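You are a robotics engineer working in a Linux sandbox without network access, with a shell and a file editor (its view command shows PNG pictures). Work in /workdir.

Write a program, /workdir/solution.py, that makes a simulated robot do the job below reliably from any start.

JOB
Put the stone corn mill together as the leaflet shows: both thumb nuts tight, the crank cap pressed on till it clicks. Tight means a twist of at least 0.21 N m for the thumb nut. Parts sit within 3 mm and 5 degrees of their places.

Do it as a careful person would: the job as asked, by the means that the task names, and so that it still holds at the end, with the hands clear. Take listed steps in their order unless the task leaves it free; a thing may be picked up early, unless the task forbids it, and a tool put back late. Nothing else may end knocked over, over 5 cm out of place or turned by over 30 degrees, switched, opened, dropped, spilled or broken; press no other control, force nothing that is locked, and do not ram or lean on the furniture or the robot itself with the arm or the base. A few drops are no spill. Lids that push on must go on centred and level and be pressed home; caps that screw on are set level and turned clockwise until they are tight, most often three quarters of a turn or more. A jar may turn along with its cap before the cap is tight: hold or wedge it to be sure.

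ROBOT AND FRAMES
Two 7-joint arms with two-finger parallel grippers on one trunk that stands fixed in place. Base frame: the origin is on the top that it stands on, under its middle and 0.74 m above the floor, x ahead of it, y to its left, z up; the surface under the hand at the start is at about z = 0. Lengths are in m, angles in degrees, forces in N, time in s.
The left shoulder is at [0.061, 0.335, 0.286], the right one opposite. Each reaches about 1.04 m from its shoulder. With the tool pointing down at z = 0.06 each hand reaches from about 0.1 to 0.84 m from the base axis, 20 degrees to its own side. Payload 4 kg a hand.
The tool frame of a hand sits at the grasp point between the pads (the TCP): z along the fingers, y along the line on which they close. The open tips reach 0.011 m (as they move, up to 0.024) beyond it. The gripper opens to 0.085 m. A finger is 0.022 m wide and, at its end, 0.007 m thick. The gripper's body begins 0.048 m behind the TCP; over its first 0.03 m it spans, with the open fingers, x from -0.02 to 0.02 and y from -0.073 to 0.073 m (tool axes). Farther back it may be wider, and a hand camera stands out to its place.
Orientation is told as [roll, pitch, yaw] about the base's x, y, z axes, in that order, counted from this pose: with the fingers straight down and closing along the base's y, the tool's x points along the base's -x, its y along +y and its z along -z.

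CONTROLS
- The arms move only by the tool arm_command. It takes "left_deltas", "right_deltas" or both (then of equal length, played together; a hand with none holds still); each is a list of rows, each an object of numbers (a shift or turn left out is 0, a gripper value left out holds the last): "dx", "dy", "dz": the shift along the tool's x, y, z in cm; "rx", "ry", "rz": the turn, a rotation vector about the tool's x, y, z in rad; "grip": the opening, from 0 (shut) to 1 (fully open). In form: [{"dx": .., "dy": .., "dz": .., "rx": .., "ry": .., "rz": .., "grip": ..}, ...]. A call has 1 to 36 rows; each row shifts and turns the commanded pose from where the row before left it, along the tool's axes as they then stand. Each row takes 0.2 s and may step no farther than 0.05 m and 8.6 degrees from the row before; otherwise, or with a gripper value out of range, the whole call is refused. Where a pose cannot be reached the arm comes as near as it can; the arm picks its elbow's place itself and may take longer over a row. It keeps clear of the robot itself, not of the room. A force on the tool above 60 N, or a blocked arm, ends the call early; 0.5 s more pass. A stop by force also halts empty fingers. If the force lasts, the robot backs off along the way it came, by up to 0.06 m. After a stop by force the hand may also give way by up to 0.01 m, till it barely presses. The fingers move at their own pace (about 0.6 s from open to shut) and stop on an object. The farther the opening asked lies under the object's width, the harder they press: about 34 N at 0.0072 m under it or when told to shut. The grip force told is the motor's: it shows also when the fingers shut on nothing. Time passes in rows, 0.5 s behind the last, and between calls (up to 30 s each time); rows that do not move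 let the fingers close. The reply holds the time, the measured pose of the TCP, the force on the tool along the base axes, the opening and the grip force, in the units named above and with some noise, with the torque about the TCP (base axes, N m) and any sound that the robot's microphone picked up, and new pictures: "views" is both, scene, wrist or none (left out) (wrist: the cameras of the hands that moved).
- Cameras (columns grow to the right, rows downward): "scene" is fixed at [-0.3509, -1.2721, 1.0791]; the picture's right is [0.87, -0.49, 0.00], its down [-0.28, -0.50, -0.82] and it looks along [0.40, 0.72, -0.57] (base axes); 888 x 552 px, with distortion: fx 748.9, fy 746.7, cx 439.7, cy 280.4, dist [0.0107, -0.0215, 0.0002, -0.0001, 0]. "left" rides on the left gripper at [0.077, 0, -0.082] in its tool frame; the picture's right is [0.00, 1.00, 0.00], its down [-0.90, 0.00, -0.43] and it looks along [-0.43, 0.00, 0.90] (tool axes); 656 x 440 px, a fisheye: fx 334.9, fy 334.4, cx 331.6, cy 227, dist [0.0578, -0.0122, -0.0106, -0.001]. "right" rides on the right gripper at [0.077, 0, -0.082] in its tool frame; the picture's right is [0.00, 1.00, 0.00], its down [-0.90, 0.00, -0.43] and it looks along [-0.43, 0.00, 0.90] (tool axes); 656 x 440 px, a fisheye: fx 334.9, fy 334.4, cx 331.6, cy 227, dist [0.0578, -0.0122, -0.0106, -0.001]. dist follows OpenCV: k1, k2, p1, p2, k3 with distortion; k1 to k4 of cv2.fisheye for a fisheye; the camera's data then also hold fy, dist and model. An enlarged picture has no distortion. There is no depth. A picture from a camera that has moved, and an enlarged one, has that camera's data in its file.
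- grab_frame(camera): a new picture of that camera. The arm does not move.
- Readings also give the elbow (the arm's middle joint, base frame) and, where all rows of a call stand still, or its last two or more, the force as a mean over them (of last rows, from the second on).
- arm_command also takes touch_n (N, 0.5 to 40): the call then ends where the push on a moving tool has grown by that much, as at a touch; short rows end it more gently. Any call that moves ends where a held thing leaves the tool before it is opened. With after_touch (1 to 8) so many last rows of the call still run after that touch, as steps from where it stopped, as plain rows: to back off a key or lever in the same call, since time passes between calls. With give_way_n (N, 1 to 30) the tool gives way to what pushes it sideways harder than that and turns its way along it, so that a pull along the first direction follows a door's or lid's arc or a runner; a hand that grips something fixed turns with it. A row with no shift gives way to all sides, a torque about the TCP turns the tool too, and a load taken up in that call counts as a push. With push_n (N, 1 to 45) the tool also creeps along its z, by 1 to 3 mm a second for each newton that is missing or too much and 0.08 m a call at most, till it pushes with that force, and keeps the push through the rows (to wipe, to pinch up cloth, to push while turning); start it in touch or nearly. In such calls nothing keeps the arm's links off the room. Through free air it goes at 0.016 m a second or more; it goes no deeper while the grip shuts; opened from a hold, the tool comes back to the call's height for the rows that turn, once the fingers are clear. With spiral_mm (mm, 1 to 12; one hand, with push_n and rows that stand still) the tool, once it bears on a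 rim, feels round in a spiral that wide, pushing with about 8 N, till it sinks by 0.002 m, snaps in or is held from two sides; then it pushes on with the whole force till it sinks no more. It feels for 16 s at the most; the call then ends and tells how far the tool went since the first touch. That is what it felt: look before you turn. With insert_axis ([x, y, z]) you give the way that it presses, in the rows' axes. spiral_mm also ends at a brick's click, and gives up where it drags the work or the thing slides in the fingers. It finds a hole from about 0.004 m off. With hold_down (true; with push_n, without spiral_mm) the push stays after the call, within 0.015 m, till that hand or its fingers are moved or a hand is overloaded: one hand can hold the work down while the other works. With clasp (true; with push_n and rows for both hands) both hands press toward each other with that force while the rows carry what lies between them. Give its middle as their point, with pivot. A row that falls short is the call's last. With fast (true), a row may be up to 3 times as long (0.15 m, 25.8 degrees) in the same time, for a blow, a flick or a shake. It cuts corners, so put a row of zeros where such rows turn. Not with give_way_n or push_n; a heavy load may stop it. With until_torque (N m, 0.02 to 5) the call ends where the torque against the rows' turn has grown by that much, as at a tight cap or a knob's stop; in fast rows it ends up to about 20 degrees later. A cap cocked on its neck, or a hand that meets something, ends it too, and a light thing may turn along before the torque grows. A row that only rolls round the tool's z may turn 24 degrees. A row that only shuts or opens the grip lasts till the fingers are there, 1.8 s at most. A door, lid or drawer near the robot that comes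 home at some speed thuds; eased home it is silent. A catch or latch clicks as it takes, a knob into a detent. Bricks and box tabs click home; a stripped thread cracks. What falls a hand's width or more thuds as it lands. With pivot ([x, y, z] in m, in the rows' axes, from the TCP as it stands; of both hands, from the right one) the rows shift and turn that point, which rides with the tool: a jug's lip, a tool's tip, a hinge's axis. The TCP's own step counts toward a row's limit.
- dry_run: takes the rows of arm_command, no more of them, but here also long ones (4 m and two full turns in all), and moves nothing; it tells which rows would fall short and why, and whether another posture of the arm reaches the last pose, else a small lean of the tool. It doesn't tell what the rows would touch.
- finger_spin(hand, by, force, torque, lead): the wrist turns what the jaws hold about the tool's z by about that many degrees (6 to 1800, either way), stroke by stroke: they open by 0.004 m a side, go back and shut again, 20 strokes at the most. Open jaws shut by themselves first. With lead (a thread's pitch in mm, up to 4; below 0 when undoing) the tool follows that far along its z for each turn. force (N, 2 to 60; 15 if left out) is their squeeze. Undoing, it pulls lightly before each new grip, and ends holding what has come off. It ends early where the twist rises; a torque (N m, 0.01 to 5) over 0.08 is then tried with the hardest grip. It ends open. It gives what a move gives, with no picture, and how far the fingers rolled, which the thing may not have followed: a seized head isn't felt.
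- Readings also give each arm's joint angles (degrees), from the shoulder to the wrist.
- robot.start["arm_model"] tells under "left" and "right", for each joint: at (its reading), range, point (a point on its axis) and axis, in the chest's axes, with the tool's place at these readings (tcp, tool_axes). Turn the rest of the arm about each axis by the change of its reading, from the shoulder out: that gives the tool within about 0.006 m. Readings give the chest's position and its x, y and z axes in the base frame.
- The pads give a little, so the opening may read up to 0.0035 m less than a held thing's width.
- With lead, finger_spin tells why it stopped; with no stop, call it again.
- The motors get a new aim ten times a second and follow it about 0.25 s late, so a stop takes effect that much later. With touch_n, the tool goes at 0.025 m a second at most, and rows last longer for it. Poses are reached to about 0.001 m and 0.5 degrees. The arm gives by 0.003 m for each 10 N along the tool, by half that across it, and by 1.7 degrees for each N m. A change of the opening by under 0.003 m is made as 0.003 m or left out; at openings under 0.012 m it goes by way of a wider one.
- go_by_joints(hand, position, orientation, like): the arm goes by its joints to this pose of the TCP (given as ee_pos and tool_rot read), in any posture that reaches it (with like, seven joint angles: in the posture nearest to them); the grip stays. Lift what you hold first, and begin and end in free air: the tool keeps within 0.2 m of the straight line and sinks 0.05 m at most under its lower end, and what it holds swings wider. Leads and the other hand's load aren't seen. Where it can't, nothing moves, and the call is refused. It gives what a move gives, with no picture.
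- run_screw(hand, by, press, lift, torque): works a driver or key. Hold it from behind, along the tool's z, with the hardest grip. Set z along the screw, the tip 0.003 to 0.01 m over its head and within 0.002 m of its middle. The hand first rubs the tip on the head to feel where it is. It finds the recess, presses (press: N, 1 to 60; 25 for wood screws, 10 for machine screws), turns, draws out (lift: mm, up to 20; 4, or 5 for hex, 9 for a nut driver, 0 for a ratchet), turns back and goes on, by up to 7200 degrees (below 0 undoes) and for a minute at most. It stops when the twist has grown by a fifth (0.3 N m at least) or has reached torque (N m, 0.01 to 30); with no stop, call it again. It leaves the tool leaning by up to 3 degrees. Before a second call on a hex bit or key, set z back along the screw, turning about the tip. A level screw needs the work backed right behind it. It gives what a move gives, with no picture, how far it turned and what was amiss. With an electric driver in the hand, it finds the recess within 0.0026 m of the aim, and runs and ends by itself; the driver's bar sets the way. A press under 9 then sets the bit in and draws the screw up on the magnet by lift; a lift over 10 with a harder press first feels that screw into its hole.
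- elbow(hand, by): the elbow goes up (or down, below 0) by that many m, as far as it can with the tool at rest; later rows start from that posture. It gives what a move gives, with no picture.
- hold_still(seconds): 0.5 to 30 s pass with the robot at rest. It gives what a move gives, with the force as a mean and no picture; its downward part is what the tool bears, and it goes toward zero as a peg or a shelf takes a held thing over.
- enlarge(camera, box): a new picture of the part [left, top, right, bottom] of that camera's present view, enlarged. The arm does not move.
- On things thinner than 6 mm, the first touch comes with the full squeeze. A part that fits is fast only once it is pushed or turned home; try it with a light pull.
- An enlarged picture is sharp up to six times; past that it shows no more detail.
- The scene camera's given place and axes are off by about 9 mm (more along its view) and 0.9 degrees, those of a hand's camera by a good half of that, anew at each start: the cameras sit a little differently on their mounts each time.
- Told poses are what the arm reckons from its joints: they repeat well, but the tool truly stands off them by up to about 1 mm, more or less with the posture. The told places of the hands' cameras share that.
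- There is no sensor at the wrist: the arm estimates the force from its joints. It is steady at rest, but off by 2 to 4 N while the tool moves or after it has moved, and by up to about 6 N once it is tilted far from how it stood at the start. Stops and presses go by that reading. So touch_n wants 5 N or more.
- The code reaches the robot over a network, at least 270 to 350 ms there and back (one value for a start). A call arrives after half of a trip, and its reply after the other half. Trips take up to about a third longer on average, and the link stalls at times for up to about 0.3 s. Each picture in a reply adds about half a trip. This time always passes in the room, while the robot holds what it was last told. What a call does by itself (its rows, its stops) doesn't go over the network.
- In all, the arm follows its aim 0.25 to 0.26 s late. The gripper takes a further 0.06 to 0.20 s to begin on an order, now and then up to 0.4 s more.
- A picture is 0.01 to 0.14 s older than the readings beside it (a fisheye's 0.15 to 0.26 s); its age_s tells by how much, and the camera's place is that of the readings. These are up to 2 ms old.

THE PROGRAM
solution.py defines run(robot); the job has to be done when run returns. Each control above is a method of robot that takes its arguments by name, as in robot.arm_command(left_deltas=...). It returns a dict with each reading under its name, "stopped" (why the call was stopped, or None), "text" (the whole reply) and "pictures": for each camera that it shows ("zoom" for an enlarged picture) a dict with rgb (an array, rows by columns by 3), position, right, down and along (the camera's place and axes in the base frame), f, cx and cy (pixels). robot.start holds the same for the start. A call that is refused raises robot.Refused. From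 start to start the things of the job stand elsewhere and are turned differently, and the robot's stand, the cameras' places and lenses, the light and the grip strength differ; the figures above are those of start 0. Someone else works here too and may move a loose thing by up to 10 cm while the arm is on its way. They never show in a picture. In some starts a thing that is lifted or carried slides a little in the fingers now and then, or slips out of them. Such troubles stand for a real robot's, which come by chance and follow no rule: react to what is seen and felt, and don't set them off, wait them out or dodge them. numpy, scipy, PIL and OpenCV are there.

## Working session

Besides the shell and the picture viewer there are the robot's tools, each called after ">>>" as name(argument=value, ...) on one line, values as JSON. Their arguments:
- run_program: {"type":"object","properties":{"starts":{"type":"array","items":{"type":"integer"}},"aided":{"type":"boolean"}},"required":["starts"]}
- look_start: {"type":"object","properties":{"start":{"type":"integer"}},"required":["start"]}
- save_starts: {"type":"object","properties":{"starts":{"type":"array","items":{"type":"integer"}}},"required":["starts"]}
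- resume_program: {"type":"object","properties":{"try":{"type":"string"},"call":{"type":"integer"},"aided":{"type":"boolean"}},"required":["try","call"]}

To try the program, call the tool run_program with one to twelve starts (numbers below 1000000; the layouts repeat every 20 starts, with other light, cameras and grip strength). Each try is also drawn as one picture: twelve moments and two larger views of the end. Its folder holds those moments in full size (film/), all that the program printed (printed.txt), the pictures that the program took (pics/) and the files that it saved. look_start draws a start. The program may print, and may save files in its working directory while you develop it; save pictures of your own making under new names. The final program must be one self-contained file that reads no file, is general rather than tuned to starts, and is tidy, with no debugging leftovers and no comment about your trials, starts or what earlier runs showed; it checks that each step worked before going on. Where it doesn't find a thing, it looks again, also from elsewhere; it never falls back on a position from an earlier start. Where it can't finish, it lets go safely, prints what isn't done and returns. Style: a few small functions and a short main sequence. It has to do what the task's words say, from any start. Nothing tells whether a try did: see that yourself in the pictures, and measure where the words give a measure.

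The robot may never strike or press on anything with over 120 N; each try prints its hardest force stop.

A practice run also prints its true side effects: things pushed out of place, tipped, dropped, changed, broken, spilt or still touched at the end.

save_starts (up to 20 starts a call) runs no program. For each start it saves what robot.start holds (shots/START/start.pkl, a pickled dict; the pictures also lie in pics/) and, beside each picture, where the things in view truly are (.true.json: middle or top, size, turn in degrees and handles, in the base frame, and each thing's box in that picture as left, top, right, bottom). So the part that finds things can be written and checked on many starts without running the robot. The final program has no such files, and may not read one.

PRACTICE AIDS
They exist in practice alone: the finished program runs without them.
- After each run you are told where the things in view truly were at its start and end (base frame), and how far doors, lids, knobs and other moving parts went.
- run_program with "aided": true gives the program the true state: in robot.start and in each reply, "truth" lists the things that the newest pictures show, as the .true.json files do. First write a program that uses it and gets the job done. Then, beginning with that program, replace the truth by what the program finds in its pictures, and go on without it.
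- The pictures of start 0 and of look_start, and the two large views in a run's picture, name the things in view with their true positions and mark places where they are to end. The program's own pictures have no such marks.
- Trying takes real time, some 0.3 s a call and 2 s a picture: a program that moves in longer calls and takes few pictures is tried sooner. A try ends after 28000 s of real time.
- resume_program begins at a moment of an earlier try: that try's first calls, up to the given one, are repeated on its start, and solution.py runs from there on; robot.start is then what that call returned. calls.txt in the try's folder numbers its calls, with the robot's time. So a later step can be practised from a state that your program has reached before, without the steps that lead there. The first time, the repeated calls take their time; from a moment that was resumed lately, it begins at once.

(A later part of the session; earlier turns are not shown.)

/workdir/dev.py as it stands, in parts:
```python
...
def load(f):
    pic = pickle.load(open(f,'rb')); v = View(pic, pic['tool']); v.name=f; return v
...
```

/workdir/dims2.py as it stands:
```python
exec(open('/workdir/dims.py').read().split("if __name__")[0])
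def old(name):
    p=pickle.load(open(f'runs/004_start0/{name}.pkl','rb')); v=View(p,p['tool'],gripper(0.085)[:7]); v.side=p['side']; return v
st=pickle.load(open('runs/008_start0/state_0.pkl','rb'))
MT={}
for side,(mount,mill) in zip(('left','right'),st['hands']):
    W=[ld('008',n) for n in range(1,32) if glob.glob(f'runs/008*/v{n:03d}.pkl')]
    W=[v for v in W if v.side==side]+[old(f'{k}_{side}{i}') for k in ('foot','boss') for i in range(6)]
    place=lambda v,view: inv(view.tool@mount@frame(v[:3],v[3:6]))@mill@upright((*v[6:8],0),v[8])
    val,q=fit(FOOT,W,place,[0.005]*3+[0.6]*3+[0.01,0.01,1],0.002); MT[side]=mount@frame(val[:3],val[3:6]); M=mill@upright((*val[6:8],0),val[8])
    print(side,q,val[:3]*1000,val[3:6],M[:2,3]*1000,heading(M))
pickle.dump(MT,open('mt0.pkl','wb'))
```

```bash
cd /workdir && cat src/c_vision.py src/d_hand.py
```

```text
# ------------------------------------------------------------------ vision

MOUNT = frame((0.077, 0, -0.082), (0, -25.5, 0)) @ upright((0, 0, 0), 90)  # camera in the tool's frame


def sample(image, pixels):
    u, v = np.moveaxis(pixels.astype('f4'), -1, 0)
    return cv2.remap(image, u, v, cv2.INTER_LINEAR)


class View:
    """A picture from a hand's camera, with the tool's pose when it was taken."""

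    def __init__(self, picture, tool_pose, fingers=()):
        self.lens, self.tool, self.fingers = picture, tool_pose, fingers
        self.rgb = picture['rgb'].astype('f4')

    def pixels(self, points):
        """Where points, given in the camera's frame, lie in the picture."""
        lens, (x, y, z) = self.lens, np.moveaxis(points, -1, 0)
        scale = 1 / np.maximum(z, 1e-6)
        if lens.get('model') == 'fisheye':
            r = np.hypot(x, y) + 1e-12
            angle = np.arctan2(r, z)
            scale = angle * np.polyval([*lens['dist'][::-1], 1], angle ** 2) / r
        return np.stack([lens['f'] * x * scale + lens['cx'],
                         lens.get('fy', lens['f']) * y * scale + lens['cy']], -1)

    def trace(self, shape, pose):
        """The visible edge points of a shape at that pose in the camera's frame, their pixels and normals."""
        points, along = outline(shape, inv(pose)[:3, 3])
        pixels = self.pixels(apply(pose, points))
        tangents = self.pixels(apply(pose, points + 1e-4 * along)) - pixels
        normals = tangents[:, ::-1] * (-1, 1) / (norm(tangents, axis=1, keepdims=True) + 1e-12)
        seen = ((pixels > 3) & (pixels < np.array(self.rgb.shape[1::-1]) - 4)).all(1)
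        if self.fingers:
            seen &= ~hidden(self.fingers, apply(MOUNT @ pose, points), MOUNT[:3, 3])
        return points[seen], pixels[seen], normals[seen]

    def snap(self, pixels, normals, reach):
        """How far along each normal the best edge lies, and how clear it is (0 to 1)."""
        image = cv2.GaussianBlur(self.rgb, (0, 0), max(0.8, reach / 10))
        steps = np.linspace(-reach, reach, 25)
        lines = pixels[:, None] + steps[:, None] * normals[:, None]
        profile = sum(sample(image, lines + k * normals[:, None, ::-1] * (1, -1)) for k in (-2, 0, 2)) / 3
        slope = norm(profile[:, 2:] - profile[:, :-2], axis=2) * 6 / min(reach, 10)
        before, here, after = slope[:, :-2], slope[:, 1:-1], slope[:, 2:]
        peaks = here * (here >= before) * (here >= after)
        best = np.arange(len(pixels)), np.argmax(peaks * np.exp(-3 * (steps[2:-2] / reach) ** 2), 1)
        between = 0.5 * (before - after)[best] / np.minimum((before - 2 * here + after)[best], -1e-6)
        return steps[2 + best[1]] + np.clip(between, -1, 1) * reach / 12, peaks[best] ** 2 / (peaks[best] ** 2 + 9)

    def best_shift(self, pixels, normals, reach):
        """The shift of an outline, up to `reach` pixels, that lays it best on the picture's edges."""
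        step = max(1.0, reach / 20)
        field_ = edge_field(self.rgb, step)
        shifts = np.mgrid[-20:21, -20:21].reshape(2, -1).T * reach / 20
        found = sample(field_, pixels + shifts[:, None])
        return shifts[np.argmax((found * doubled(normals)).sum((1, 2)))]


def doubled(directions):
    """Directions at twice their angle, so that opposite ones agree."""
    x, y = np.moveaxis(directions, -1, 0)
    return np.stack([x * x - y * y, 2 * x * y], -1)


def edge_field(rgb, blur):
    """The doubled direction across the edge at each pixel; clear edges have length 1."""
    image = cv2.GaussianBlur(rgb, (0, 0), max(0.8, blur / 2))
    slope = np.stack(np.gradient(image, axis=(1, 0)), -1) * max(1, blur / 2)
    return cv2.GaussianBlur(doubled(slope).sum(2) / ((slope ** 2).sum((2, 3))[..., None] + 16), (0, 0), blur / 1.5)


def fit(shape, views, place, slack, reach):
    """Lay the shape's edges on those in the views.

    place(values, view) is the shape's pose in that view's camera, `slack` tells how far from
    zero each value may lie, and `reach` (m) how far off the outline may be at first.
    Returns the values and the share of the outline that was found.
    """
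    slack, values = np.array(slack, float), np.zeros(len(slack))
    for round_, window in enumerate((0, 14, 10, 7, 5, 4, 3, 3)):
        rows, misses, weights = [], [], []
        for view in views:
            pose = place(values, view)
            points, pixels, normals = view.trace(shape, pose)
            if len(points) < 10:
                return values, 0.0
            per_m = view.lens['f'] / norm(apply(pose, points), axis=1).mean()
            if round_ == 0:
                miss, weight = normals @ view.best_shift(pixels, normals, reach * per_m), np.ones(len(points))
            else:
                miss, weight = view.snap(pixels, normals, np.clip(window * per_m / 8000, 3, window))
            nudged = [view.pixels(apply(place(values + d, view), points)) for d in np.diag(slack / 100)]
            rows.append(((np.array(nudged) - pixels) * normals).sum(2).T * 100)
            misses.append(miss)
            weights.append(weight)
        rows, misses, weights = map(np.concatenate, (rows, misses, weights))
        step, left = np.zeros(len(slack)), misses
        for _ in range(5):
            trust = weights / (1 + (left / (window / 3 or 1e3)) ** 2) ** 2 / 20
            step = np.linalg.solve(rows.T * trust @ rows + np.eye(len(slack)),
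                                   rows.T * trust @ misses - values / slack)
            left = misses - rows @ step
        values += step * slack
    return values, float(np.mean(weights * (abs(left) < 1.3)))



# ------------------------------------------------------------------ arms

def tip(width):
    """How far the fingertips reach beyond the TCP at that opening."""
    return 0.011 + 0.95 * (np.sqrt(0.0571 ** 2 - (width / 2 - 0.0049) ** 2) - 0.043)


def gripper(width):
    """The hand as boxes in the tool's frame: the fingers and their links, then the body and camera."""
    half, end = width * 500, tip(width) * 1000
    finger = [(11, half, half + 8, end - 37, end), (14, half + 2, half + 22, end - 54, end - 37),
              (18, min(half + 2, 12), min(half + 40, 73), -70, end - 54)]
    return [Block((-x, min(s * a, s * b), back), (x, max(s * a, s * b), front))
            for s in (1, -1) for x, a, b, back, front in finger] + [
        Block((-18, -66, -100), (18, 66, -48)), Lathe((0, -200), (42, -200), (39, -100), (0, -100)),
        Block((-53, -18, -122), (-30, 18, -82)), Block((36, -8, -130), (66, 8, -102)),
        Block((64, -18, -116), (103, 18, -81)), Block((36, -46, -166), (86, 46, -141))]


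def row(step):
    values = (*step[:3, 3] * 100, *np.radians(turn_of(step)))
    return dict(zip(('dx', 'dy', 'dz', 'rx', 'ry', 'rz'), map(float, values)))


class Hand:
    def __init__(self, robot, side):
        self.robot, self.side, self.reply = robot, side, robot.start
        self.sign = 1 if side == 'left' else -1
        self.shoulder = np.array([0.06, 0.33 * self.sign, 0.286])
        self.lens = View(robot.start['pictures'][side], None)
        self.mount = MOUNT  # refined by calibrate
        self.mill = None  # the foot's pose as this arm reckons it
        self.aim = self.pose  # the commanded pose, from which rows count

    def call(self, control, **arguments):
        self.reply = getattr(self.robot, control)(**arguments)
        miss = inv(self.aim) @ self.pose
        lost = self.reply['stopped'] or norm(miss[:3, 3]) > 0.0015 or norm(turn_of(miss)) > 1
        self.aim = self.pose if lost else self.aim @ frame(miss[:3, 3] / 3, turn_of(miss) / 3)
        return self.reply['stopped']

    def read(self, name):
        return np.array(self.reply[f'{self.side}_{name}'])

    @property
    def pose(self):
        pose = frame(self.read('ee_pos'))
        pose[:3, :3] = Rotation.from_euler('xyz', self.read('tool_rot'), degrees=True).as_matrix() * (-1, 1, -1)
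        return pose

    def posture(self, pose):
        """The joint angles that reach a pose with the elbow up."""
        upper, fore = 0.4208, 0.3144
        wrist = apply(pose, (0, 0, -0.3095)) - self.shoulder
        far = np.clip(norm(wrist), 0.11, 0.735)
        lift = np.degrees(np.arccos(wrist[2] / norm(wrist))
                          - np.arccos((upper ** 2 + far ** 2 - fore ** 2) / (2 * upper * far)))
        bend = np.degrees(np.arccos((far ** 2 - upper ** 2 - fore ** 2) / (2 * upper * fore)))
        rest = inv(upright((0, 0, 0), bearing(wrist)) @ frame(turn=(0, lift + bend, 0))) @ pose
        roll, pitch = bearing(rest[:, 2]), lean(rest)
        spin = bearing((-rest[2, 0], rest[2, 1]))
        return wrap(np.array([-self.sign * bearing(wrist), lift, 0, bend,
                              self.sign * roll, pitch, self.sign * (spin + 180)]))

    def strain(self, pose):
        """How near a pose brings the arm to its limits: 1 is too near."""
        angles = self.posture(pose)
        return max(abs(angles[3] - 86) / 55, angles[5] / 110, abs(angles[6]) / 155, abs(angles[4]) / 80)

    def line(self, start, end, step):
        """Poses along a straight line; the hand turns the way that the wrist allows."""
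        arm = [bearing(pose[:3, 3] - self.shoulder) for pose in (start, end)]
        spin = wrap(heading(end) - arm[1]) + arm[1] - wrap(heading(start) - arm[0]) - arm[0]
        rest = turn_of(inv(start) @ upright((0, 0, 0), -spin) @ end)
        shift = end[:3, 3] - start[:3, 3]
        count = int(max(norm(shift) / step, (abs(spin) + norm(rest)) / 8)) + 1
        return [upright(start[:3, 3] + share * shift, share * spin) @ frame(-start[:3, 3]) @ start
                @ frame(turn=share * rest) for share in np.arange(1, count + 1) / count]

    def send(self, rows, **options):
        return self.call('arm_command', **{f'{self.side}_deltas': rows}, **options)

    def move(self, *goals, step=0.03, **options):
        """Go through the goals, with a short rest at each; returns why it was stopped."""
        path = [self.aim]
        for goal in goals:
            path += self.line(path[-1], goal, step) + [goal]
        for first in range(0, len(path) - 1, 36):
            piece = path[first:first + 37]
            self.aim = piece[-1]
            if self.send([row(inv(a) @ b) for a, b in zip(piece, piece[1:])], **options):
                break
        return self.reply['stopped']

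    def go(self, *goals, step=0.03):
        """A move through free air, which has to arrive."""
        for way in (goals, goals[-1:]):
            stopped = self.move(*way, step=step)
            miss = inv(goals[-1]) @ self.pose
            if stopped or norm(miss[:3, 3]) > 0.015:
                break
            if norm(miss[:3, 3]) < 0.002 and norm(turn_of(miss)) < 1.5:
                return
        raise Trouble(f'the {self.side} arm did not arrive ({stopped or "out of reach"})')

    def swing(self, pose):
        """Go by the joints, into the elbow-up posture."""
        angles = Rotation.from_matrix(pose[:3, :3] * (-1, 1, -1)).as_euler('xyz', degrees=True)
        self.call('go_by_joints', hand=self.side, position=pose[:3, 3].tolist(), orientation=angles.tolist(),
                  like=self.posture(pose).tolist())

    def set_fingers(self, width):
        self.send([{'grip': float(np.clip(width / 0.085, 0, 1))}, {}])

    def look(self, shape=None, pose=None, margin=0.01):
        """A picture of all that the camera sees, or an enlarged one of a shape at that pose."""
        if shape is None:
            picture = self.robot.grab_frame(camera=self.side)['pictures'][self.side]
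        else:
            seen = inv(self.pose @ self.mount) @ pose
            points = apply(seen, outline(shape, inv(seen)[:3, 3])[0])
            pixels, rim = self.lens.pixels(points), margin / norm(points, axis=1).mean() * self.lens.lens['f']
            box = np.clip([pixels.min(0) - rim, pixels.max(0) + rim], 0, self.lens.rgb.shape[1::-1])
            if (box[1] - box[0]).min() < 20:
                return self.look()
            picture = self.robot.enlarge(camera=self.side, box=box.astype(int).ravel().tolist())['pictures']['zoom']
        return View(picture, self.pose, gripper(self.read('width'))[:7])
```

```bash
cd /workdir && cat src/e_plan.py src/f_job.py
```

```text
# ------------------------------------------------------------------ planning

def posts(shape, pose):
    """A shape as upright cylinders: rows of x, y, radius and top."""
    rows = []
    for solid in shape:
        centres, radii = solid.discs()
        centres = apply(pose, centres)
        rows += [np.c_[centres[:, :2], radii, centres[:, 2] + radii * np.sin(np.radians(lean(pose)))]]
    return np.vstack(rows)


def skin(shape):
    """Points on a shape that stand for it when looking for collisions."""
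    return np.vstack([solid.skin() for solid in shape])


class Bench:
    """What is known of the mill, the parts and the things around them."""

    def __init__(self, robot):
        self.hands = [Hand(robot, 'left'), Hand(robot, 'right')]
        self.parts, self.mill = parts(), None

    def obstacles(self, but=None):
        things = [(FOOT + FIXTURES, self.mill)] + [
            (part.shape, part.pose) for part in self.parts if part is not but and part.pose is not None]
        return np.vstack([posts(*thing) for thing in things] + [ROBOT])

    def gaps(self, points, obstacles):
        """For each point and obstacle, how far the point is beside it and above it."""
        beside = norm(points[:, None, :2] - obstacles[:, :2], axis=2) - obstacles[:, 2]
        return beside, points[:, 2:] - obstacles[:, 3]

    def clearance(self, points, obstacles):
        return np.maximum(*self.gaps(points, obstacles)).min()

    def travel(self, hand, goal, load=None):
        """Rise over all that lies on the way, cross over and come down to the goal."""
        start, obstacles = hand.pose, self.obstacles(but=load)
        points = skin(gripper(hand.read('width')))
        if load:
            points = np.vstack([points, apply(inv(start) @ load.pose, skin(load.shape))])
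        height = max(start[2, 3], goal[2, 3])
        for pose in [start] + hand.line(start, goal, 0.02):
            beside, above = self.gaps(apply(pose, points), obstacles)
            height = max(height, pose[2, 3] + 0.015 - above[beside < 0.015].min(initial=1))
        hand.go(raised(start, height - start[2, 3]), raised(goal, height - goal[2, 3]), goal)

    def choose(self, part, grip, places):
        """The hand, grasp and place that leave the most room, both where the part is and where it goes."""
        obstacles, points = self.obstacles(but=part), skin(gripper(grip.width / 1000 + 2 * GAPE))

        def cost(hand, pose):
            strain = max(hand.strain(pose), hand.strain(raised(pose, 0.08)))
            room = self.clearance(apply(pose, points), obstacles) if strain < 1 else 0
            if room < 0.001:
                return np.inf
            across = max(0, -hand.sign * pose[1, 3] - 0.1)
            return strain ** 4 + (hand.posture(pose)[6] / 130) ** 2 + 0.004 / room + 4 * across

        options = []
        for hand in self.hands:
            for tilt in grip.tilts:
                taking = {facing: cost(hand, part.pose @ grip.pose(facing, tilt)) for facing in grip.facings}
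                for facing in sorted(taking, key=taking.get)[:None if part.yaws else 1]:
                    hold = grip.pose(facing, tilt)
                    options += [(taking[facing] + cost(hand, place @ hold) + tilt / 40, hand, hold, place)
                                for place in places(hand) if taking[facing] < np.inf]
        best = min(options, key=lambda option: option[0], default=[np.inf])
        return best[1:] if best[0] < np.inf else None

    def free_places(self, part):
        """Poses on a free patch of the board, near the part and in easy reach."""
        obstacles, points = self.obstacles(but=part), skin(part.shape)

        def cost(place):
            room = self.clearance(apply(place, points), obstacles)
            near = min(norm((place[:3, 3] - hand.shoulder)[:2]) for hand in self.hands)
            return norm(place[:3, 3] - part.pose[:3, 3]) + 0.004 / max(room, 1e-6) + 5 * max(0, 0.3 - near)

        yaws = (135, 180, 225) if part.yaws else range(0, 360, 15)
        spots = [self.mill @ frame((x, y, 0)) for x in np.arange(-0.14, 0.141, 0.02) for y in np.arange(-0.36, 0.361, 0.02)]
        if part.yaws:
            return sorted((spot @ upright((0, 0, 0), yaw) for spot in spots for yaw in yaws), key=cost)[:12]
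        spot = min(spots, key=cost)
        return [spot @ upright((0, 0, 0), yaw) for yaw in yaws]


def seats(part, mill):
    """The poses in which a part is at home."""
    return [mill @ upright(np.array(part.seat) / 1000, yaw) for yaw in part.yaws or range(0, 360, 15)]


# ------------------------------------------------------------------ the job

def park(bench, hand):
    bench.travel(hand, tool((0.42, hand.sign * 0.40 - 0.08 + 0.5 * bench.mill[1, 3], 0.34), 0))


def calibrate(bench, hand):
    """Find the foot, and the camera's true place on the hand, from views all round the foot."""
    hand.mill, views = bench.mill, []
    for turn, height in ((0, 0.25), (0, 0.17), (-85, 0.17), (85, 0.17)):
        at = hand.mill[:3, 3] + (0, 0, height - BOARD)
        bench.travel(hand, tool(at, bearing(at - hand.shoulder) + turn))
        views += [hand.look([solid], hand.mill, 0.012) for solid in FOOT] if views else [hand.look()]
        mount, mill = hand.mount, hand.mill
        values, quality = fit(FOOT, views, lambda v, view: inv(view.tool @ mount @ frame(v[:3], v[3:6]))
                              @ mill @ upright((*v[6:8], 0), v[8]), [0.005] * 3 + [0.6] * 3 + [0.01, 0.01, 1], 0.012)
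        hand.mount, hand.mill = mount @ frame(values[:3], values[3:6]), mill @ upright((*values[6:8], 0), values[8])
        note('calibrate', quality, values[:3] * 1000, values[3:6], hand.mill[:3, 3] * 1000, heading(hand.mill))
    if quality < 0.3:
        raise Trouble('the foot was not recognised')
    bench.mill = hand.mill


def locate(hand, shape, pose, reach=0.008):
    """The exact pose of a thing that stands near that pose, or None."""
    view = hand.look(shape, pose, reach + 0.004)
    values, quality = fit(shape, [view], lambda v, view: inv(view.tool @ hand.mount) @ pose @ upright((*v[:2], 0), v[2]),
                          [reach, reach, 5], reach)
    note('locate', quality, values[:2] * 1000, values[2])
    return pose @ upright((*values[:2], 0), values[2]) if quality > 0.3 else None


class Load:
    """A part in a hand."""

    def __init__(self, bench, part, grip, hand, hold):
        """Take the part up."""
        self.bench, self.part, self.hand, self.width = bench, part, hand, grip.width / 1000
        for other in bench.hands:
            if other is not hand:
                park(bench, other)
        hand.set_fingers(self.width + 2 * GAPE)
        top = posts(part.shape, part.pose)[:, 3].max()
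        bench.travel(hand, raised(part.pose @ hold, 0.03 + top - BOARD - grip.at[2] / 1000))
        part.pose = locate(hand, part.shape, part.pose)
        if part.pose is None:
            raise Trouble(f'the {part.name} is not where it was')
        hand.go(raised(part.pose @ hold, 0.012))
        hand.move(part.pose @ hold, touch_n=10)
        hand.set_fingers(0)
        self.held = inv(hand.pose) @ part.pose
        note('held', self.held[:3, 3] * 1000)
        self.inspect()
        hand.go(raised(hand.aim, 0.045 if part.name == 'spindle' else 0.02), step=0.01)
        self.inspect()

    @property
    def pose(self):
        return self.hand.pose @ self.held

    def inspect(self):
        """See how the part sits in the fingers now."""
        hand, held, pads = self.hand, self.held, frame((0, 0, tip(self.width) - 0.005))

        def slid(v):
            return pads @ frame(v[:3], v[3:]) @ inv(pads) @ held

        view = hand.look(self.part.shape, self.pose, 0.008)
        values, quality = fit(self.part.shape, [view], lambda v, view: inv(hand.mount) @ slid(v),
                              [0.002, 0.0005, 0.003, 1, 4, 3], 0.005)
        note('in hand', quality, values[:3] * 1000, values[3:])
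        self.held = slid(values)
        self.part.pose = self.pose

    def carry(self, place):
        """Bring the part to that pose, and from a little above it, with a last look."""
        self.bench.travel(self.hand, raised(place, 0.008) @ inv(self.held), self.part)
        self.inspect()
        self.hand.go(place @ inv(self.held))

    def above(self, place):
        return self.pose[2, 3] - place[2, 3]

    def sink(self, place, step=0.003):
        """Straight down, until it touches."""
        self.hand.move(raised(self.hand.aim, -self.above(place) - 0.006), step=step, touch_n=7)
        note('above', self.above(place) * 1000)

    def seat(self, place):
        """Slide the part down to its place, feeling for the way where it catches."""
        for _ in range(4):
            self.sink(place)
            if self.above(place) < 0.003:
                return
            self.hand.send([{}], push_n=10, spiral_mm=4, insert_axis=(-self.hand.pose[2, :3]).tolist())
        raise Trouble(f'the {self.part.name} does not go down')

    def release(self, place, rise):
        self.hand.set_fingers(self.width + 2 * GAPE)
        self.part.pose = place
        self.hand.go(raised(self.hand.aim, rise))


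def fetch(bench, part):
    """Take a part in its proper grip, after moving it into the open if need be; returns it and its seat."""
    plan = bench.choose(part, part.grip, lambda hand: seats(part, hand.mill))
    if plan is None:
        places, grip = bench.free_places(part), part.spare or part.grip
        plan = bench.choose(part, grip, lambda hand: places)
        if plan is None:
            raise Trouble(f'no way to take the {part.name}')
        load, place = Load(bench, part, grip, *plan[:2]), plan[2]
        load.carry(raised(place, 0.006))
        load.sink(place, 0.002)
        load.release(place, 0.04)
        return fetch(bench, part)
    return Load(bench, part, part.grip, *plan[:2]), plan[2]


def fit_part(bench, part):
    load, seat = fetch(bench, part)
    load.carry(raised(seat, part.entry / 1000 + 0.005))
    load.seat(seat)
    load.release(seat, part.entry / 1000 + 0.03)
    locate(load.hand, part.shape, seat, 0.004)
```

```bash
cd /workdir && cat src/y_debug.py build.sh lg.sh dev.py; echo ------; cat m1.py; echo ------; cat m3.py; echo -----; cat m2.py
```

```text
# ================================================================== development only
import pickle, os, time, json
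from PIL import Image
np.set_printoptions(precision=2, suppress=True, linewidth=220)
CALLS = [0]
def note(*a):
    print('   ', *[np.round(x, 2).tolist() if not isinstance(x, str) and x is not None else x for x in a])
_call = Hand.call
def call(self, control, **k):
    aim = self.aim; s = _call(self, control, **k); CALLS[0] += 1
    d = ((self.pose[:3, 3] - aim[:3, 3]) * 1000).round(1).tolist()
    r = self.reply
    rows = k.get(self.side + '_deltas', [])
    opts = {a: b for a, b in k.items() if not a.endswith('deltas') and a not in ('like', 'position', 'orientation', 'hand', 'insert_axis')}
    if rows and 'grip' in rows[0]: opts['grip'] = round(rows[0]['grip'] * 85, 1)
    extra = {a: b for a, b in r.items() if not a.startswith(('left', 'right', 'chest', 'stopped')) and a not in ('text', 'clock', 'pictures', 'truth', 'stopped', 'arm_model')}
    if VERBOSE or s or extra or opts:
        print(f"#{CALLS[0]} t{r['clock']:.0f} {self.side[0]} {'' if control == 'arm_command' else control}{opts or ''} p{(self.read('ee_pos') * 1000).round(1).tolist()} d{d} F{self.read('ft_force').round().astype(int).tolist()} w{self.read('width') * 1000:.1f} q{self.read('joint angles').round().astype(int).tolist()} {(s or '')[:110].replace('the force on the tool changed by as much as was asked; the commanded pose now lies on the row', 'TOUCH')} {extra or ''}")
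    if 'spiral_mm' in k or control == 'finger_spin': print('    TEXT', [l for l in r['text'].split('\n') if not l.startswith(('left', 'right', 'chest', 'clock'))])
    return s
Hand.call = call
_look = Hand.look
def look(self, *a, **k):
    n = CALLS[0]; v = _look(self, *a, **k)
    if CALLS[0] == n: CALLS[0] += 1
    v.n, v.side, v.mount, v.width = CALLS[0], self.side, self.mount, float(self.read('width'))
    pickle.dump(dict(v.lens, tool=v.tool, side=self.side, mount=self.mount, width=v.width, n=v.n), open(f'v{v.n:03d}.pkl', 'wb'))
    return v
Hand.look = look
_fit = fit
def fit(shape, views, place, slack, reach):
    values, q = _fit(shape, views, place, slack, reach)
    v = views[-1]; im = v.lens['rgb'].copy(); pose = place(values, v)
    for u in v.trace(shape, pose)[1]: cv2.circle(im, (int(u[0] * 8), int(u[1] * 8)), 7, (0, 255, 255), -1, cv2.LINE_AA, 3)
    Image.fromarray(im).save(f'o{v.n:03d}.jpg', quality=88)
    name = [k for k, s in globals().items() if s is shape and k.isupper()]
    pickle.dump(dict(shape=name, pose=pose, start=place(0 * values, v), q=q, slack=slack), open(f'f{v.n:03d}.pkl', 'wb'))
    print(f'    (o{v.n:03d})', end='')
    return values, q
NAMES = {'pan': 'masa pan', 'spindle': 'mill spindle', 'lower stone': 'lower millstone', 'upper stone': 'upper millstone', 'worm': 'feed worm', 'sleeve': 'spacer sleeve', 'hopper': 'mill hopper', 'nut': 'thumb nut', 'crank': 'mill crank', 'cap': 'crank cap'}
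def from_truth(bench, things):
    things = list(things)
    foot = [t for t in things if t['name'] == 'mill foot'][0]; bench.mill = upright((*foot['centre'][:2], BOARD))
    for p in bench.parts:
        c = [t for t in things if t['name'] == NAMES[p.name.replace('left ', '').replace('right ', '')]]
        if not c: print('missing', p.name); continue
        t = c[0]; things.remove(t)
        p.pose = upright((*t['centre'][:2], BOARD), t['yaw'])
        if p.name == 'crank': p.pose = p.pose @ frame((-0.041, 0, 0))
def save_state(bench, name):
    pickle.dump(dict(calls=CALLS[0], mill=bench.mill, poses=[p.pose for p in bench.parts], hands=[(h.mount, h.mill) for h in bench.hands], lens=[h.lens.lens for h in bench.hands]), open(f'state_{name}.pkl', 'wb'))
    print(f'== state {name} after call {CALLS[0]}')
def load_state(robot, path):
    s = pickle.load(open(path, 'rb'))
    robot.start['pictures'] = dict(zip(('left', 'right'), s['lens']))
    bench = Bench(robot); bench.mill = s['mill']; CALLS[0] = s['calls']
    for p, x in zip(bench.parts, s['poses']): p.pose = x
    for h, x in zip(bench.hands, s['hands']): h.mount, h.mill = x
    return bench
VERBOSE = True
#!/bin/bash
# build.sh main.py : development build
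cat src/[a-h]_*.py src/y_debug.py "$1" > solution.py
python3 -m py_compile solution.py
#!/bin/bash
# lg.sh run [from-pattern] : compact log
sed -e 's/stopped in row \([0-9]*\) ([a-z]* hand): the force on the tool changed.*/TOUCH/' -e 's/ q\[[^]]*\]//' -e 's/, /,/g' runs/$1*/printed.txt | awk -v p="${2:-.}" '$0~p{f=1} f' | cut -c1-${W:-170}
import sys, glob, pickle, time
from PIL import Image
for f in sorted(glob.glob('/workdir/src/[a-f]_*.py')): exec(compile(open(f).read(), f, 'exec'))
np.set_printoptions(precision=3, suppress=True, linewidth=200)
from sheet import sheet
def load(f):
    pic = pickle.load(open(f,'rb')); v = View(pic, pic['tool']); v.name=f; return v
def draw(v, shape, pose, name, crop=False):
    im = v.lens['rgb'].copy(); _, px, n = v.trace(shape, pose)
    for u in px: cv2.circle(im,(int(u[0]*8),int(u[1]*8)),7,(0,255,255),-1,cv2.LINE_AA,3)
    Image.fromarray(im).save(name); return name
------
def run(robot):
    bench = Bench(robot)
    from_truth(bench, robot.start['truth'])
    for hand in bench.hands[::-1]:
        hand.swing(tool((0.40, 0.35 * hand.sign - 0.05, 0.34), 0))
    for hand in bench.hands[::-1]:
        calibrate(bench, hand)
        park(bench, hand)
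    save_state(bench, 0)
    for i, part in enumerate(bench.parts[:8]):
        print('=====', part.name)
        fit_part(bench, part)
        save_state(bench, i + 1)
------
def run(robot):
    bench = load_state(robot, '/workdir/runs/010_start0/state_10.pkl')
    hand = bench.hands[1]
    head = seats(bench.parts[1], hand.mill)[0]
    part = bench.parts[10]
    load, seat = fetch(bench, part)
    hand = load.hand
    head = seats(bench.parts[1], hand.mill)[0]
    load.carry(raised(seat, part.entry / 1000 + 0.03))
    head = locate(hand, HEAD, head, 0.003)
    seat = upright((*head[:2, 3], seat[2, 3]), 180 + wrap(heading(head), 90))
    hand.go(raised(seat, part.entry / 1000 + 0.003) @ inv(load.held))
    load.seat(seat)
    load.inspect()
    load.release(seat, 0.05)
    locate(hand, part.shape, seat, 0.004)
    save_state(bench, 11)
    part = bench.parts[11]
    load, seat = fetch(bench, part)
    hand = load.hand
    load.carry(raised(seat, part.entry / 1000 + 0.03))
    head = locate(hand, HEAD[1:], head, 0.003)
    seat[:2, 3] = head[:2, 3]
    hand.go(raised(seat, part.entry / 1000 + 0.003) @ inv(load.held))
    load.sink(seat, 0.001)
    for k in range(8):
        hand.aim = raised(hand.aim, -0.0015)
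        hand.send([{'dz': 0.15}, {}, {}]); note('above', load.above(seat) * 1000)
        if hand.read('ft_force')[2] > 30: break
    load.inspect()
    load.release(seat, 0.05)
    locate(hand, part.shape, seat, 0.004)
    for h in bench.hands: park(bench, h)
-----
def run(robot):
    global VERBOSE
    VERBOSE = False
    h = Hand(robot, 'left')
    h.swing(tool((0.37, 0.0, 0.30), -40))
    P0 = h.pose
    def show(tag): 
        D = inv(P0) @ h.pose; print(tag, (D[:3, 3] * 1000).round(1), turn_of(D).round(1), h.reply['clock'])
    for i in range(6):
        h.send([{'dz': 2.0}]); show('down')
        h.send([{'dz': -2.0}]); show('up  ')
    for i in range(3):
        h.send([{}]); show('zero')
    for i in range(6):
        h.send([{'dx': 0.03}]); show('x+.3')
    for i in range(6):
        h.send([{'dx': -0.03}]); show('x-.3')
    for i in range(4):
        h.send([{'dx': 3.0}, {'dy': 3.0}, {'dx': -3.0}, {'dy': -3.0}]); show('loop')
    h.send([{'dz': 0.3}] * 5); show('down slow')
    h.send([{'dz': 0.3}] * 5 + [{}] * 3); show('down slow')
    print(robot.dry_run(left_deltas=[{'dz': 0.3}])['text'])
```

```bash
cd /workdir && ls runs runs/012_start0 shots/0 shots/0/pics && cat runs/010_start0/solution.py 2>/dev/null | tail -60; python3 -c "
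import json
for t in json.load(open('shots/0/pics/000_scene.true.json')): print(t)
" | cut -c1-300 | head -40
```

```text
runs:
002_start1
003_start1
004_start0
005_start10
006_start0
007_start0
008_start0
009_start0
010_start0
011_start0
012_start0

runs/012_start0:
calls.txt
f341.pkl
f345.pkl
f347.pkl
f349.pkl
f351.pkl
f354.pkl
f357.pkl
f361.pkl
f365.pkl
f367.pkl
f369.pkl
f371.pkl
f382.pkl
f386.pkl
film
film.png
o341.jpg
o345.jpg
o347.jpg
o349.jpg
o351.jpg
o354.jpg
o357.jpg
o361.jpg
o365.jpg
o367.jpg
o369.jpg
o371.jpg
o382.jpg
o386.jpg
pics
printed.txt
solution.py
state_11.pkl
v341.pkl
v345.pkl
v347.pkl
v349.pkl
v351.pkl
v354.pkl
v357.pkl
v361.pkl
v365.pkl
v367.pkl
v369.pkl
v371.pkl
v382.pkl
v386.pkl

shots/0:
pics
start.pkl

shots/0/pics:
000_left.json
000_left.png
000_left.true.json
000_right.json
000_right.png
000_right.true.json
000_scene.json
000_scene.png
000_scene.true.json
    pickle.dump(dict(shape=name, pose=pose, start=place(0 * values, v), q=q, slack=slack), open(f'f{v.n:03d}.pkl', 'wb'))
    print(f'    (o{v.n:03d})', end='')
    return values, q
NAMES = {'pan': 'masa pan', 'spindle': 'mill spindle', 'lower stone': 'lower millstone', 'upper stone': 'upper millstone', 'worm': 'feed worm', 'sleeve': 'spacer sleeve', 'hopper': 'mill hopper', 'nut': 'thumb nut', 'crank': 'mill crank', 'cap': 'crank cap'}
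def from_truth(bench, things):
    things = list(things)
    foot = [t for t in things if t['name'] == 'mill foot'][0]; bench.mill = upright((*foot['centre'][:2], BOARD))
    for p in bench.parts:
        c = [t for t in things if t['name'] == NAMES[p.name.replace('left ', '').replace('right ', '')]]
        if not c: print('missing', p.name); continue
        t = c[0]; things.remove(t)
        p.pose = upright((*t['centre'][:2], BOARD), t['yaw'])
        if p.name == 'crank': p.pose = p.pose @ frame((-0.041, 0, 0))
def save_state(bench, name):
    pickle.dump(dict(calls=CALLS[0], mill=bench.mill, poses=[p.pose for p in bench.parts], hands=[(h.mount, h.mill) for h in bench.hands], lens=[h.lens.lens for h in bench.hands]), open(f'state_{name}.pkl', 'wb'))
    print(f'== state {name} after call {CALLS[0]}')
def load_state(robot, path):
    s = pickle.load(open(path, 'rb'))
    robot.start['pictures'] = dict(zip(('left', 'right'), s['lens']))
    bench = Bench(robot); bench.mill = s['mill']; CALLS[0] = s['calls']
    for p, x in zip(bench.parts, s['poses']): p.pose = x
    for h, x in zip(bench.hands, s['hands']): h.mount, h.mill = x
    return bench
VERBOSE = True
def run(robot):
    bench = load_state(robot, '/workdir/runs/008_start0/state_8.pkl')
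    for i in (9, 8):
        part = bench.parts[i]
        print('=====', part.name)
        load, seat = fetch(bench, part)
        hand = load.hand
        load.carry(raised(seat, part.entry / 1000 + 0.005))
        load.sink(seat, 0.002)
        az = bearing(seat[:3, 3] - hand.shoulder)
        def turn(by, **k):
            n = int(abs(by) / k.pop('per', 22)) + 1
            hand.aim = hand.aim @ upright((0, 0, 0), by)
            return hand.send([{'rz': float(np.radians(by / n))}] * n, **k)
        total = 0
        for k in range(14):
            h0 = wrap(heading(hand.aim) - az)
            m0 = hand.read('moment')
            s = turn(h0 + 110, until_torque=0.35 if i == 9 else 0.5)
            total += h0 - wrap(heading(hand.pose) - az)
            note('turned', total, 'above', load.above(seat) * 1000, m0, hand.read('moment'))
            if s:
                hand.call('hold_still', seconds=0.5); note(hand.read('moment'))
                for _ in range(5):
                    h1 = heading(hand.pose)
                    s = turn(3); note('more', wrap(h1 - heading(hand.pose)), hand.read('moment'))
                    if load.above(seat) > 0.002: break
                if load.above(seat) < 0.002: break
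            hand.set_fingers(0.036)
            hand.move(raised(hand.aim, -0.00125 * (h0 + 110) / 360))
            turn(-110 + wrap(heading(hand.aim) - az))
            hand.set_fingers(0)
        hand.set_fingers(0.036); note(hand.read('moment'))
        load.release(seat, 0.06)
        locate(hand, part.shape, seat, 0.004)
        save_state(bench, 18 - i)
time_s
things
```

View /workdir/start0/pics/000_scene.png

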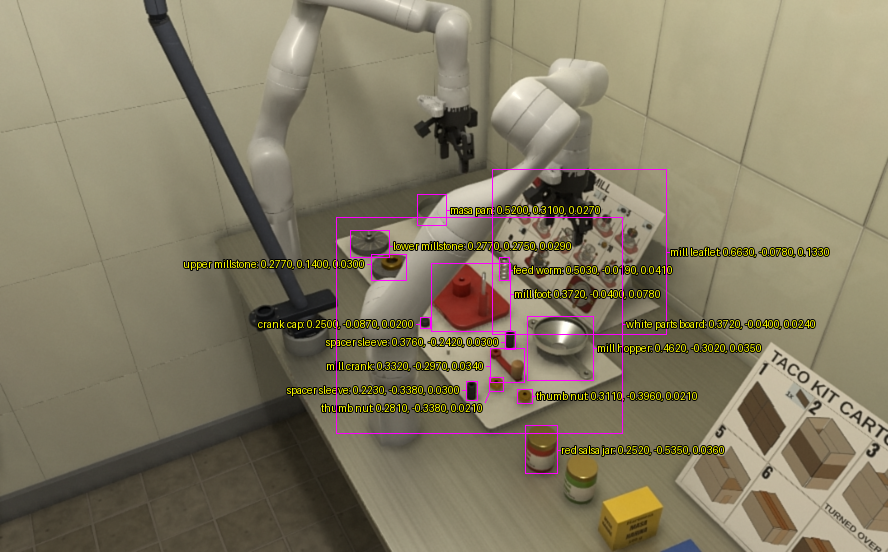

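```bash
cd /workdir && cat dims3.py; python3 - <<'E'
import json
d=json.load(open('shots/0/pics/000_scene.true.json'))
for t in d['things']: print(t)
E
cat sheet.py
```

```text
exec(open('/workdir/dims2.py').read().split("st=pickle")[0])
MT=pickle.load(open('mt0.pkl','rb'))
J={'PAN':(PAN,(0.52,0.31),0,['pan_left0','pan_left1',('008',36),('008',40)]),
'LOWER':(LOWER,(0.277,0.275),0,['lower_left1',('008',70),('008',74)]),
'UPPER':(UPPER,(0.277,0.14),0,['upper_left0','upper_left1',('008',88),('008',92)]),
'WORM':(WORM,(0.503,-0.019),0,[('008',106),('008',110)]),
'SLEEVE':(SLEEVE,(0.376,-0.242),0,['sleeve_right0','sleeve_right1',('008',123)]),
'HOPPER':(HOPPER,(0.462,-0.302),90,['hopper_right0','hopper_right1',('008',158),('008',162)]),
'NUT':(NUT,(0.311,-0.396),0,[('010',175),('010',179)]),
'CAP':(CAP,(0.25,-0.087),0,['cap_right0','cap_right1',('012',361),('012',365)]),
'SPINDLE':(SPINDLE,(0.482,0.125),0,['spindle_left0','spindle_left1',('008',53),('008',57)]),
'CRANK':(CRANK,(0.332,-0.256),-90,['crank_right0','crank_right1',('011',349),('011',353)])}
out=[]
for k in sys.argv[1:] or J:
    sh,c,yaw,vs=J[k]; V=[old(x) if isinstance(x,str) else ld(*x) for x in vs]; T=upright((*c,0.012),yaw)
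    for i,v in enumerate(V): v.i=i
    place=lambda p,v: inv(v.tool@MT[v.side])@T@upright((*(p[:2]+p[3+2*v.i:5+2*v.i]),0),p[2])
    sl=[0.002,0.002,2]+[0.0002]*(2*len(V))
    val,q=fit(sh,V,place,sl,0.003); print(k,round(q,2),val[:2]*1000,val[2],val[3:]*1000)
    rings(sh,V,place,sl,val,0.0012)
    for i,v in enumerate(V[-2:]): out.append(draw(v,sh,place(val,v),f'v/d_{k}{i}.png'))
sheet(out,'v/a.png',3,656)
{'name': 'masa pan', 'centre': [0.52, 0.31, 0.027], 'size': [0.152, 0.152, 0.03], 'yaw': -158.0, 'tilt': 0, 'foot_top_z': [0.012, 0.042], 'box': [417, 194, 446, 225]}
{'name': 'mill spindle', 'centre': [0.482, 0.125, 0.097], 'size': [0.012, 0.012, 0.169], 'yaw': -90.0, 'tilt': 0, 'foot_top_z': [0.012, 0.181]}
{'name': 'lower millstone', 'centre': [0.277, 0.275, 0.029], 'size': [0.1, 0.1, 0.034], 'yaw': -90.0, 'tilt': 0, 'foot_top_z': [0.012, 0.046], 'box': [350, 230, 389, 257]}
{'name': 'upper millstone', 'centre': [0.277, 0.14, 0.03], 'size': [0.1, 0.1, 0.035], 'yaw': -90.0, 'tilt': 0, 'foot_top_z': [0.012, 0.047], 'box': [371, 254, 406, 280]}
{'name': 'feed worm', 'centre': [0.503, -0.019, 0.041], 'size': [0.023, 0.023, 0.058], 'yaw': 131.0, 'tilt': 0, 'foot_top_z': [0.012, 0.07], 'box': [499, 257, 509, 280]}
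{'name': 'spacer sleeve', 'centre': [0.376, -0.242, 0.03], 'size': [0.02, 0.02, 0.036], 'yaw': -102.0, 'tilt': 0, 'foot_top_z': [0.012, 0.048], 'box': [505, 331, 515, 349]}
{'name': 'spacer sleeve', 'centre': [0.223, -0.338, 0.03], 'size': [0.02, 0.02, 0.036], 'yaw': 103.0, 'tilt': 0, 'foot_top_z': [0.012, 0.048], 'box': [466, 381, 477, 400]}
{'name': 'mill hopper', 'centre': [0.462, -0.302, 0.035], 'size': [0.22, 0.116, 0.046], 'yaw': -90.0, 'tilt': 0, 'foot_top_z': [0.012, 0.058], 'box': [527, 316, 593, 380]}
{'name': 'mill crank', 'centre': [0.332, -0.297, 0.034], 'size': [0.106, 0.026, 0.044], 'yaw': -90.0, 'tilt': 0, 'foot_top_z': [0.012, 0.056], 'box': [490, 348, 524, 382]}
{'name': 'thumb nut', 'centre': [0.281, -0.338, 0.021], 'size': [0.028, 0.027, 0.017], 'yaw': 169.0, 'tilt': 0, 'foot_top_z': [0.012, 0.029], 'box': [489, 377, 503, 391]}
{'name': 'thumb nut', 'centre': [0.311, -0.396, 0.021], 'size': [0.028, 0.027, 0.017], 'yaw': 57.0, 'tilt': 0, 'foot_top_z': [0.012, 0.029], 'box': [517, 389, 532, 403]}
{'name': 'crank cap', 'centre': [0.25, -0.087, 0.02], 'size': [0.022, 0.022, 0.016], 'yaw': -166.0, 'tilt': 0, 'foot_top_z': [0.012, 0.028], 'box': [420, 317, 430, 328]}
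{'name': 'mill foot', 'centre': [0.372, -0.04, 0.078], 'size': [0.23, 0.15, 0.132], 'yaw': -90.0, 'tilt': 0, 'foot_top_z': [0.012, 0.144], 'box': [431, 263, 510, 331]}
{'name': 'mill leaflet', 'centre': [0.663, -0.078, 0.133], 'size': [0.42, 0.193, 0.265], 'yaw': -88.0, 'tilt': 0, 'foot_top_z': [0.0, 0.265], 'box': [492, 169, 666, 334]}
{'name': 'white parts board', 'centre': [0.372, -0.04, 0.024], 'size': [0.78, 0.33, 0.047], 'yaw': -90.0, 'tilt': 0, 'foot_top_z': [0.0, 0.047], 'box': [336, 217, 622, 433]}
{'name': 'red salsa jar', 'centre': [0.252, -0.535, 0.036], 'size': [0.054, 0.054, 0.072], 'yaw': -100.0, 'tilt': 0, 'foot_top_z': [0.0, 0.072], 'box': [525, 425, 557, 473]}
import sys
from PIL import Image, ImageDraw
def sheet(files, out, cols=3, size=520):
    rows=(len(files)+cols-1)//cols
    ims=[Image.open(f).convert('RGB') for f in files]
    for im in ims: im.thumbnail((size,size))
    h=max(im.size[1] for im in ims)
    W=Image.new('RGB',(cols*size,rows*h))
    for i,(f,im) in enumerate(zip(files,ims)):
        ImageDraw.Draw(im).text((4,4),'/'.join(f.split('/')[-2:]),fill=(0,255,255))
        W.paste(im,((i%cols)*size,(i//cols)*h))
    W.save(out)
if __name__=='__main__':
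    sheet(sys.argv[4:], sys.argv[1], int(sys.argv[2]), int(sys.argv[3]))
```

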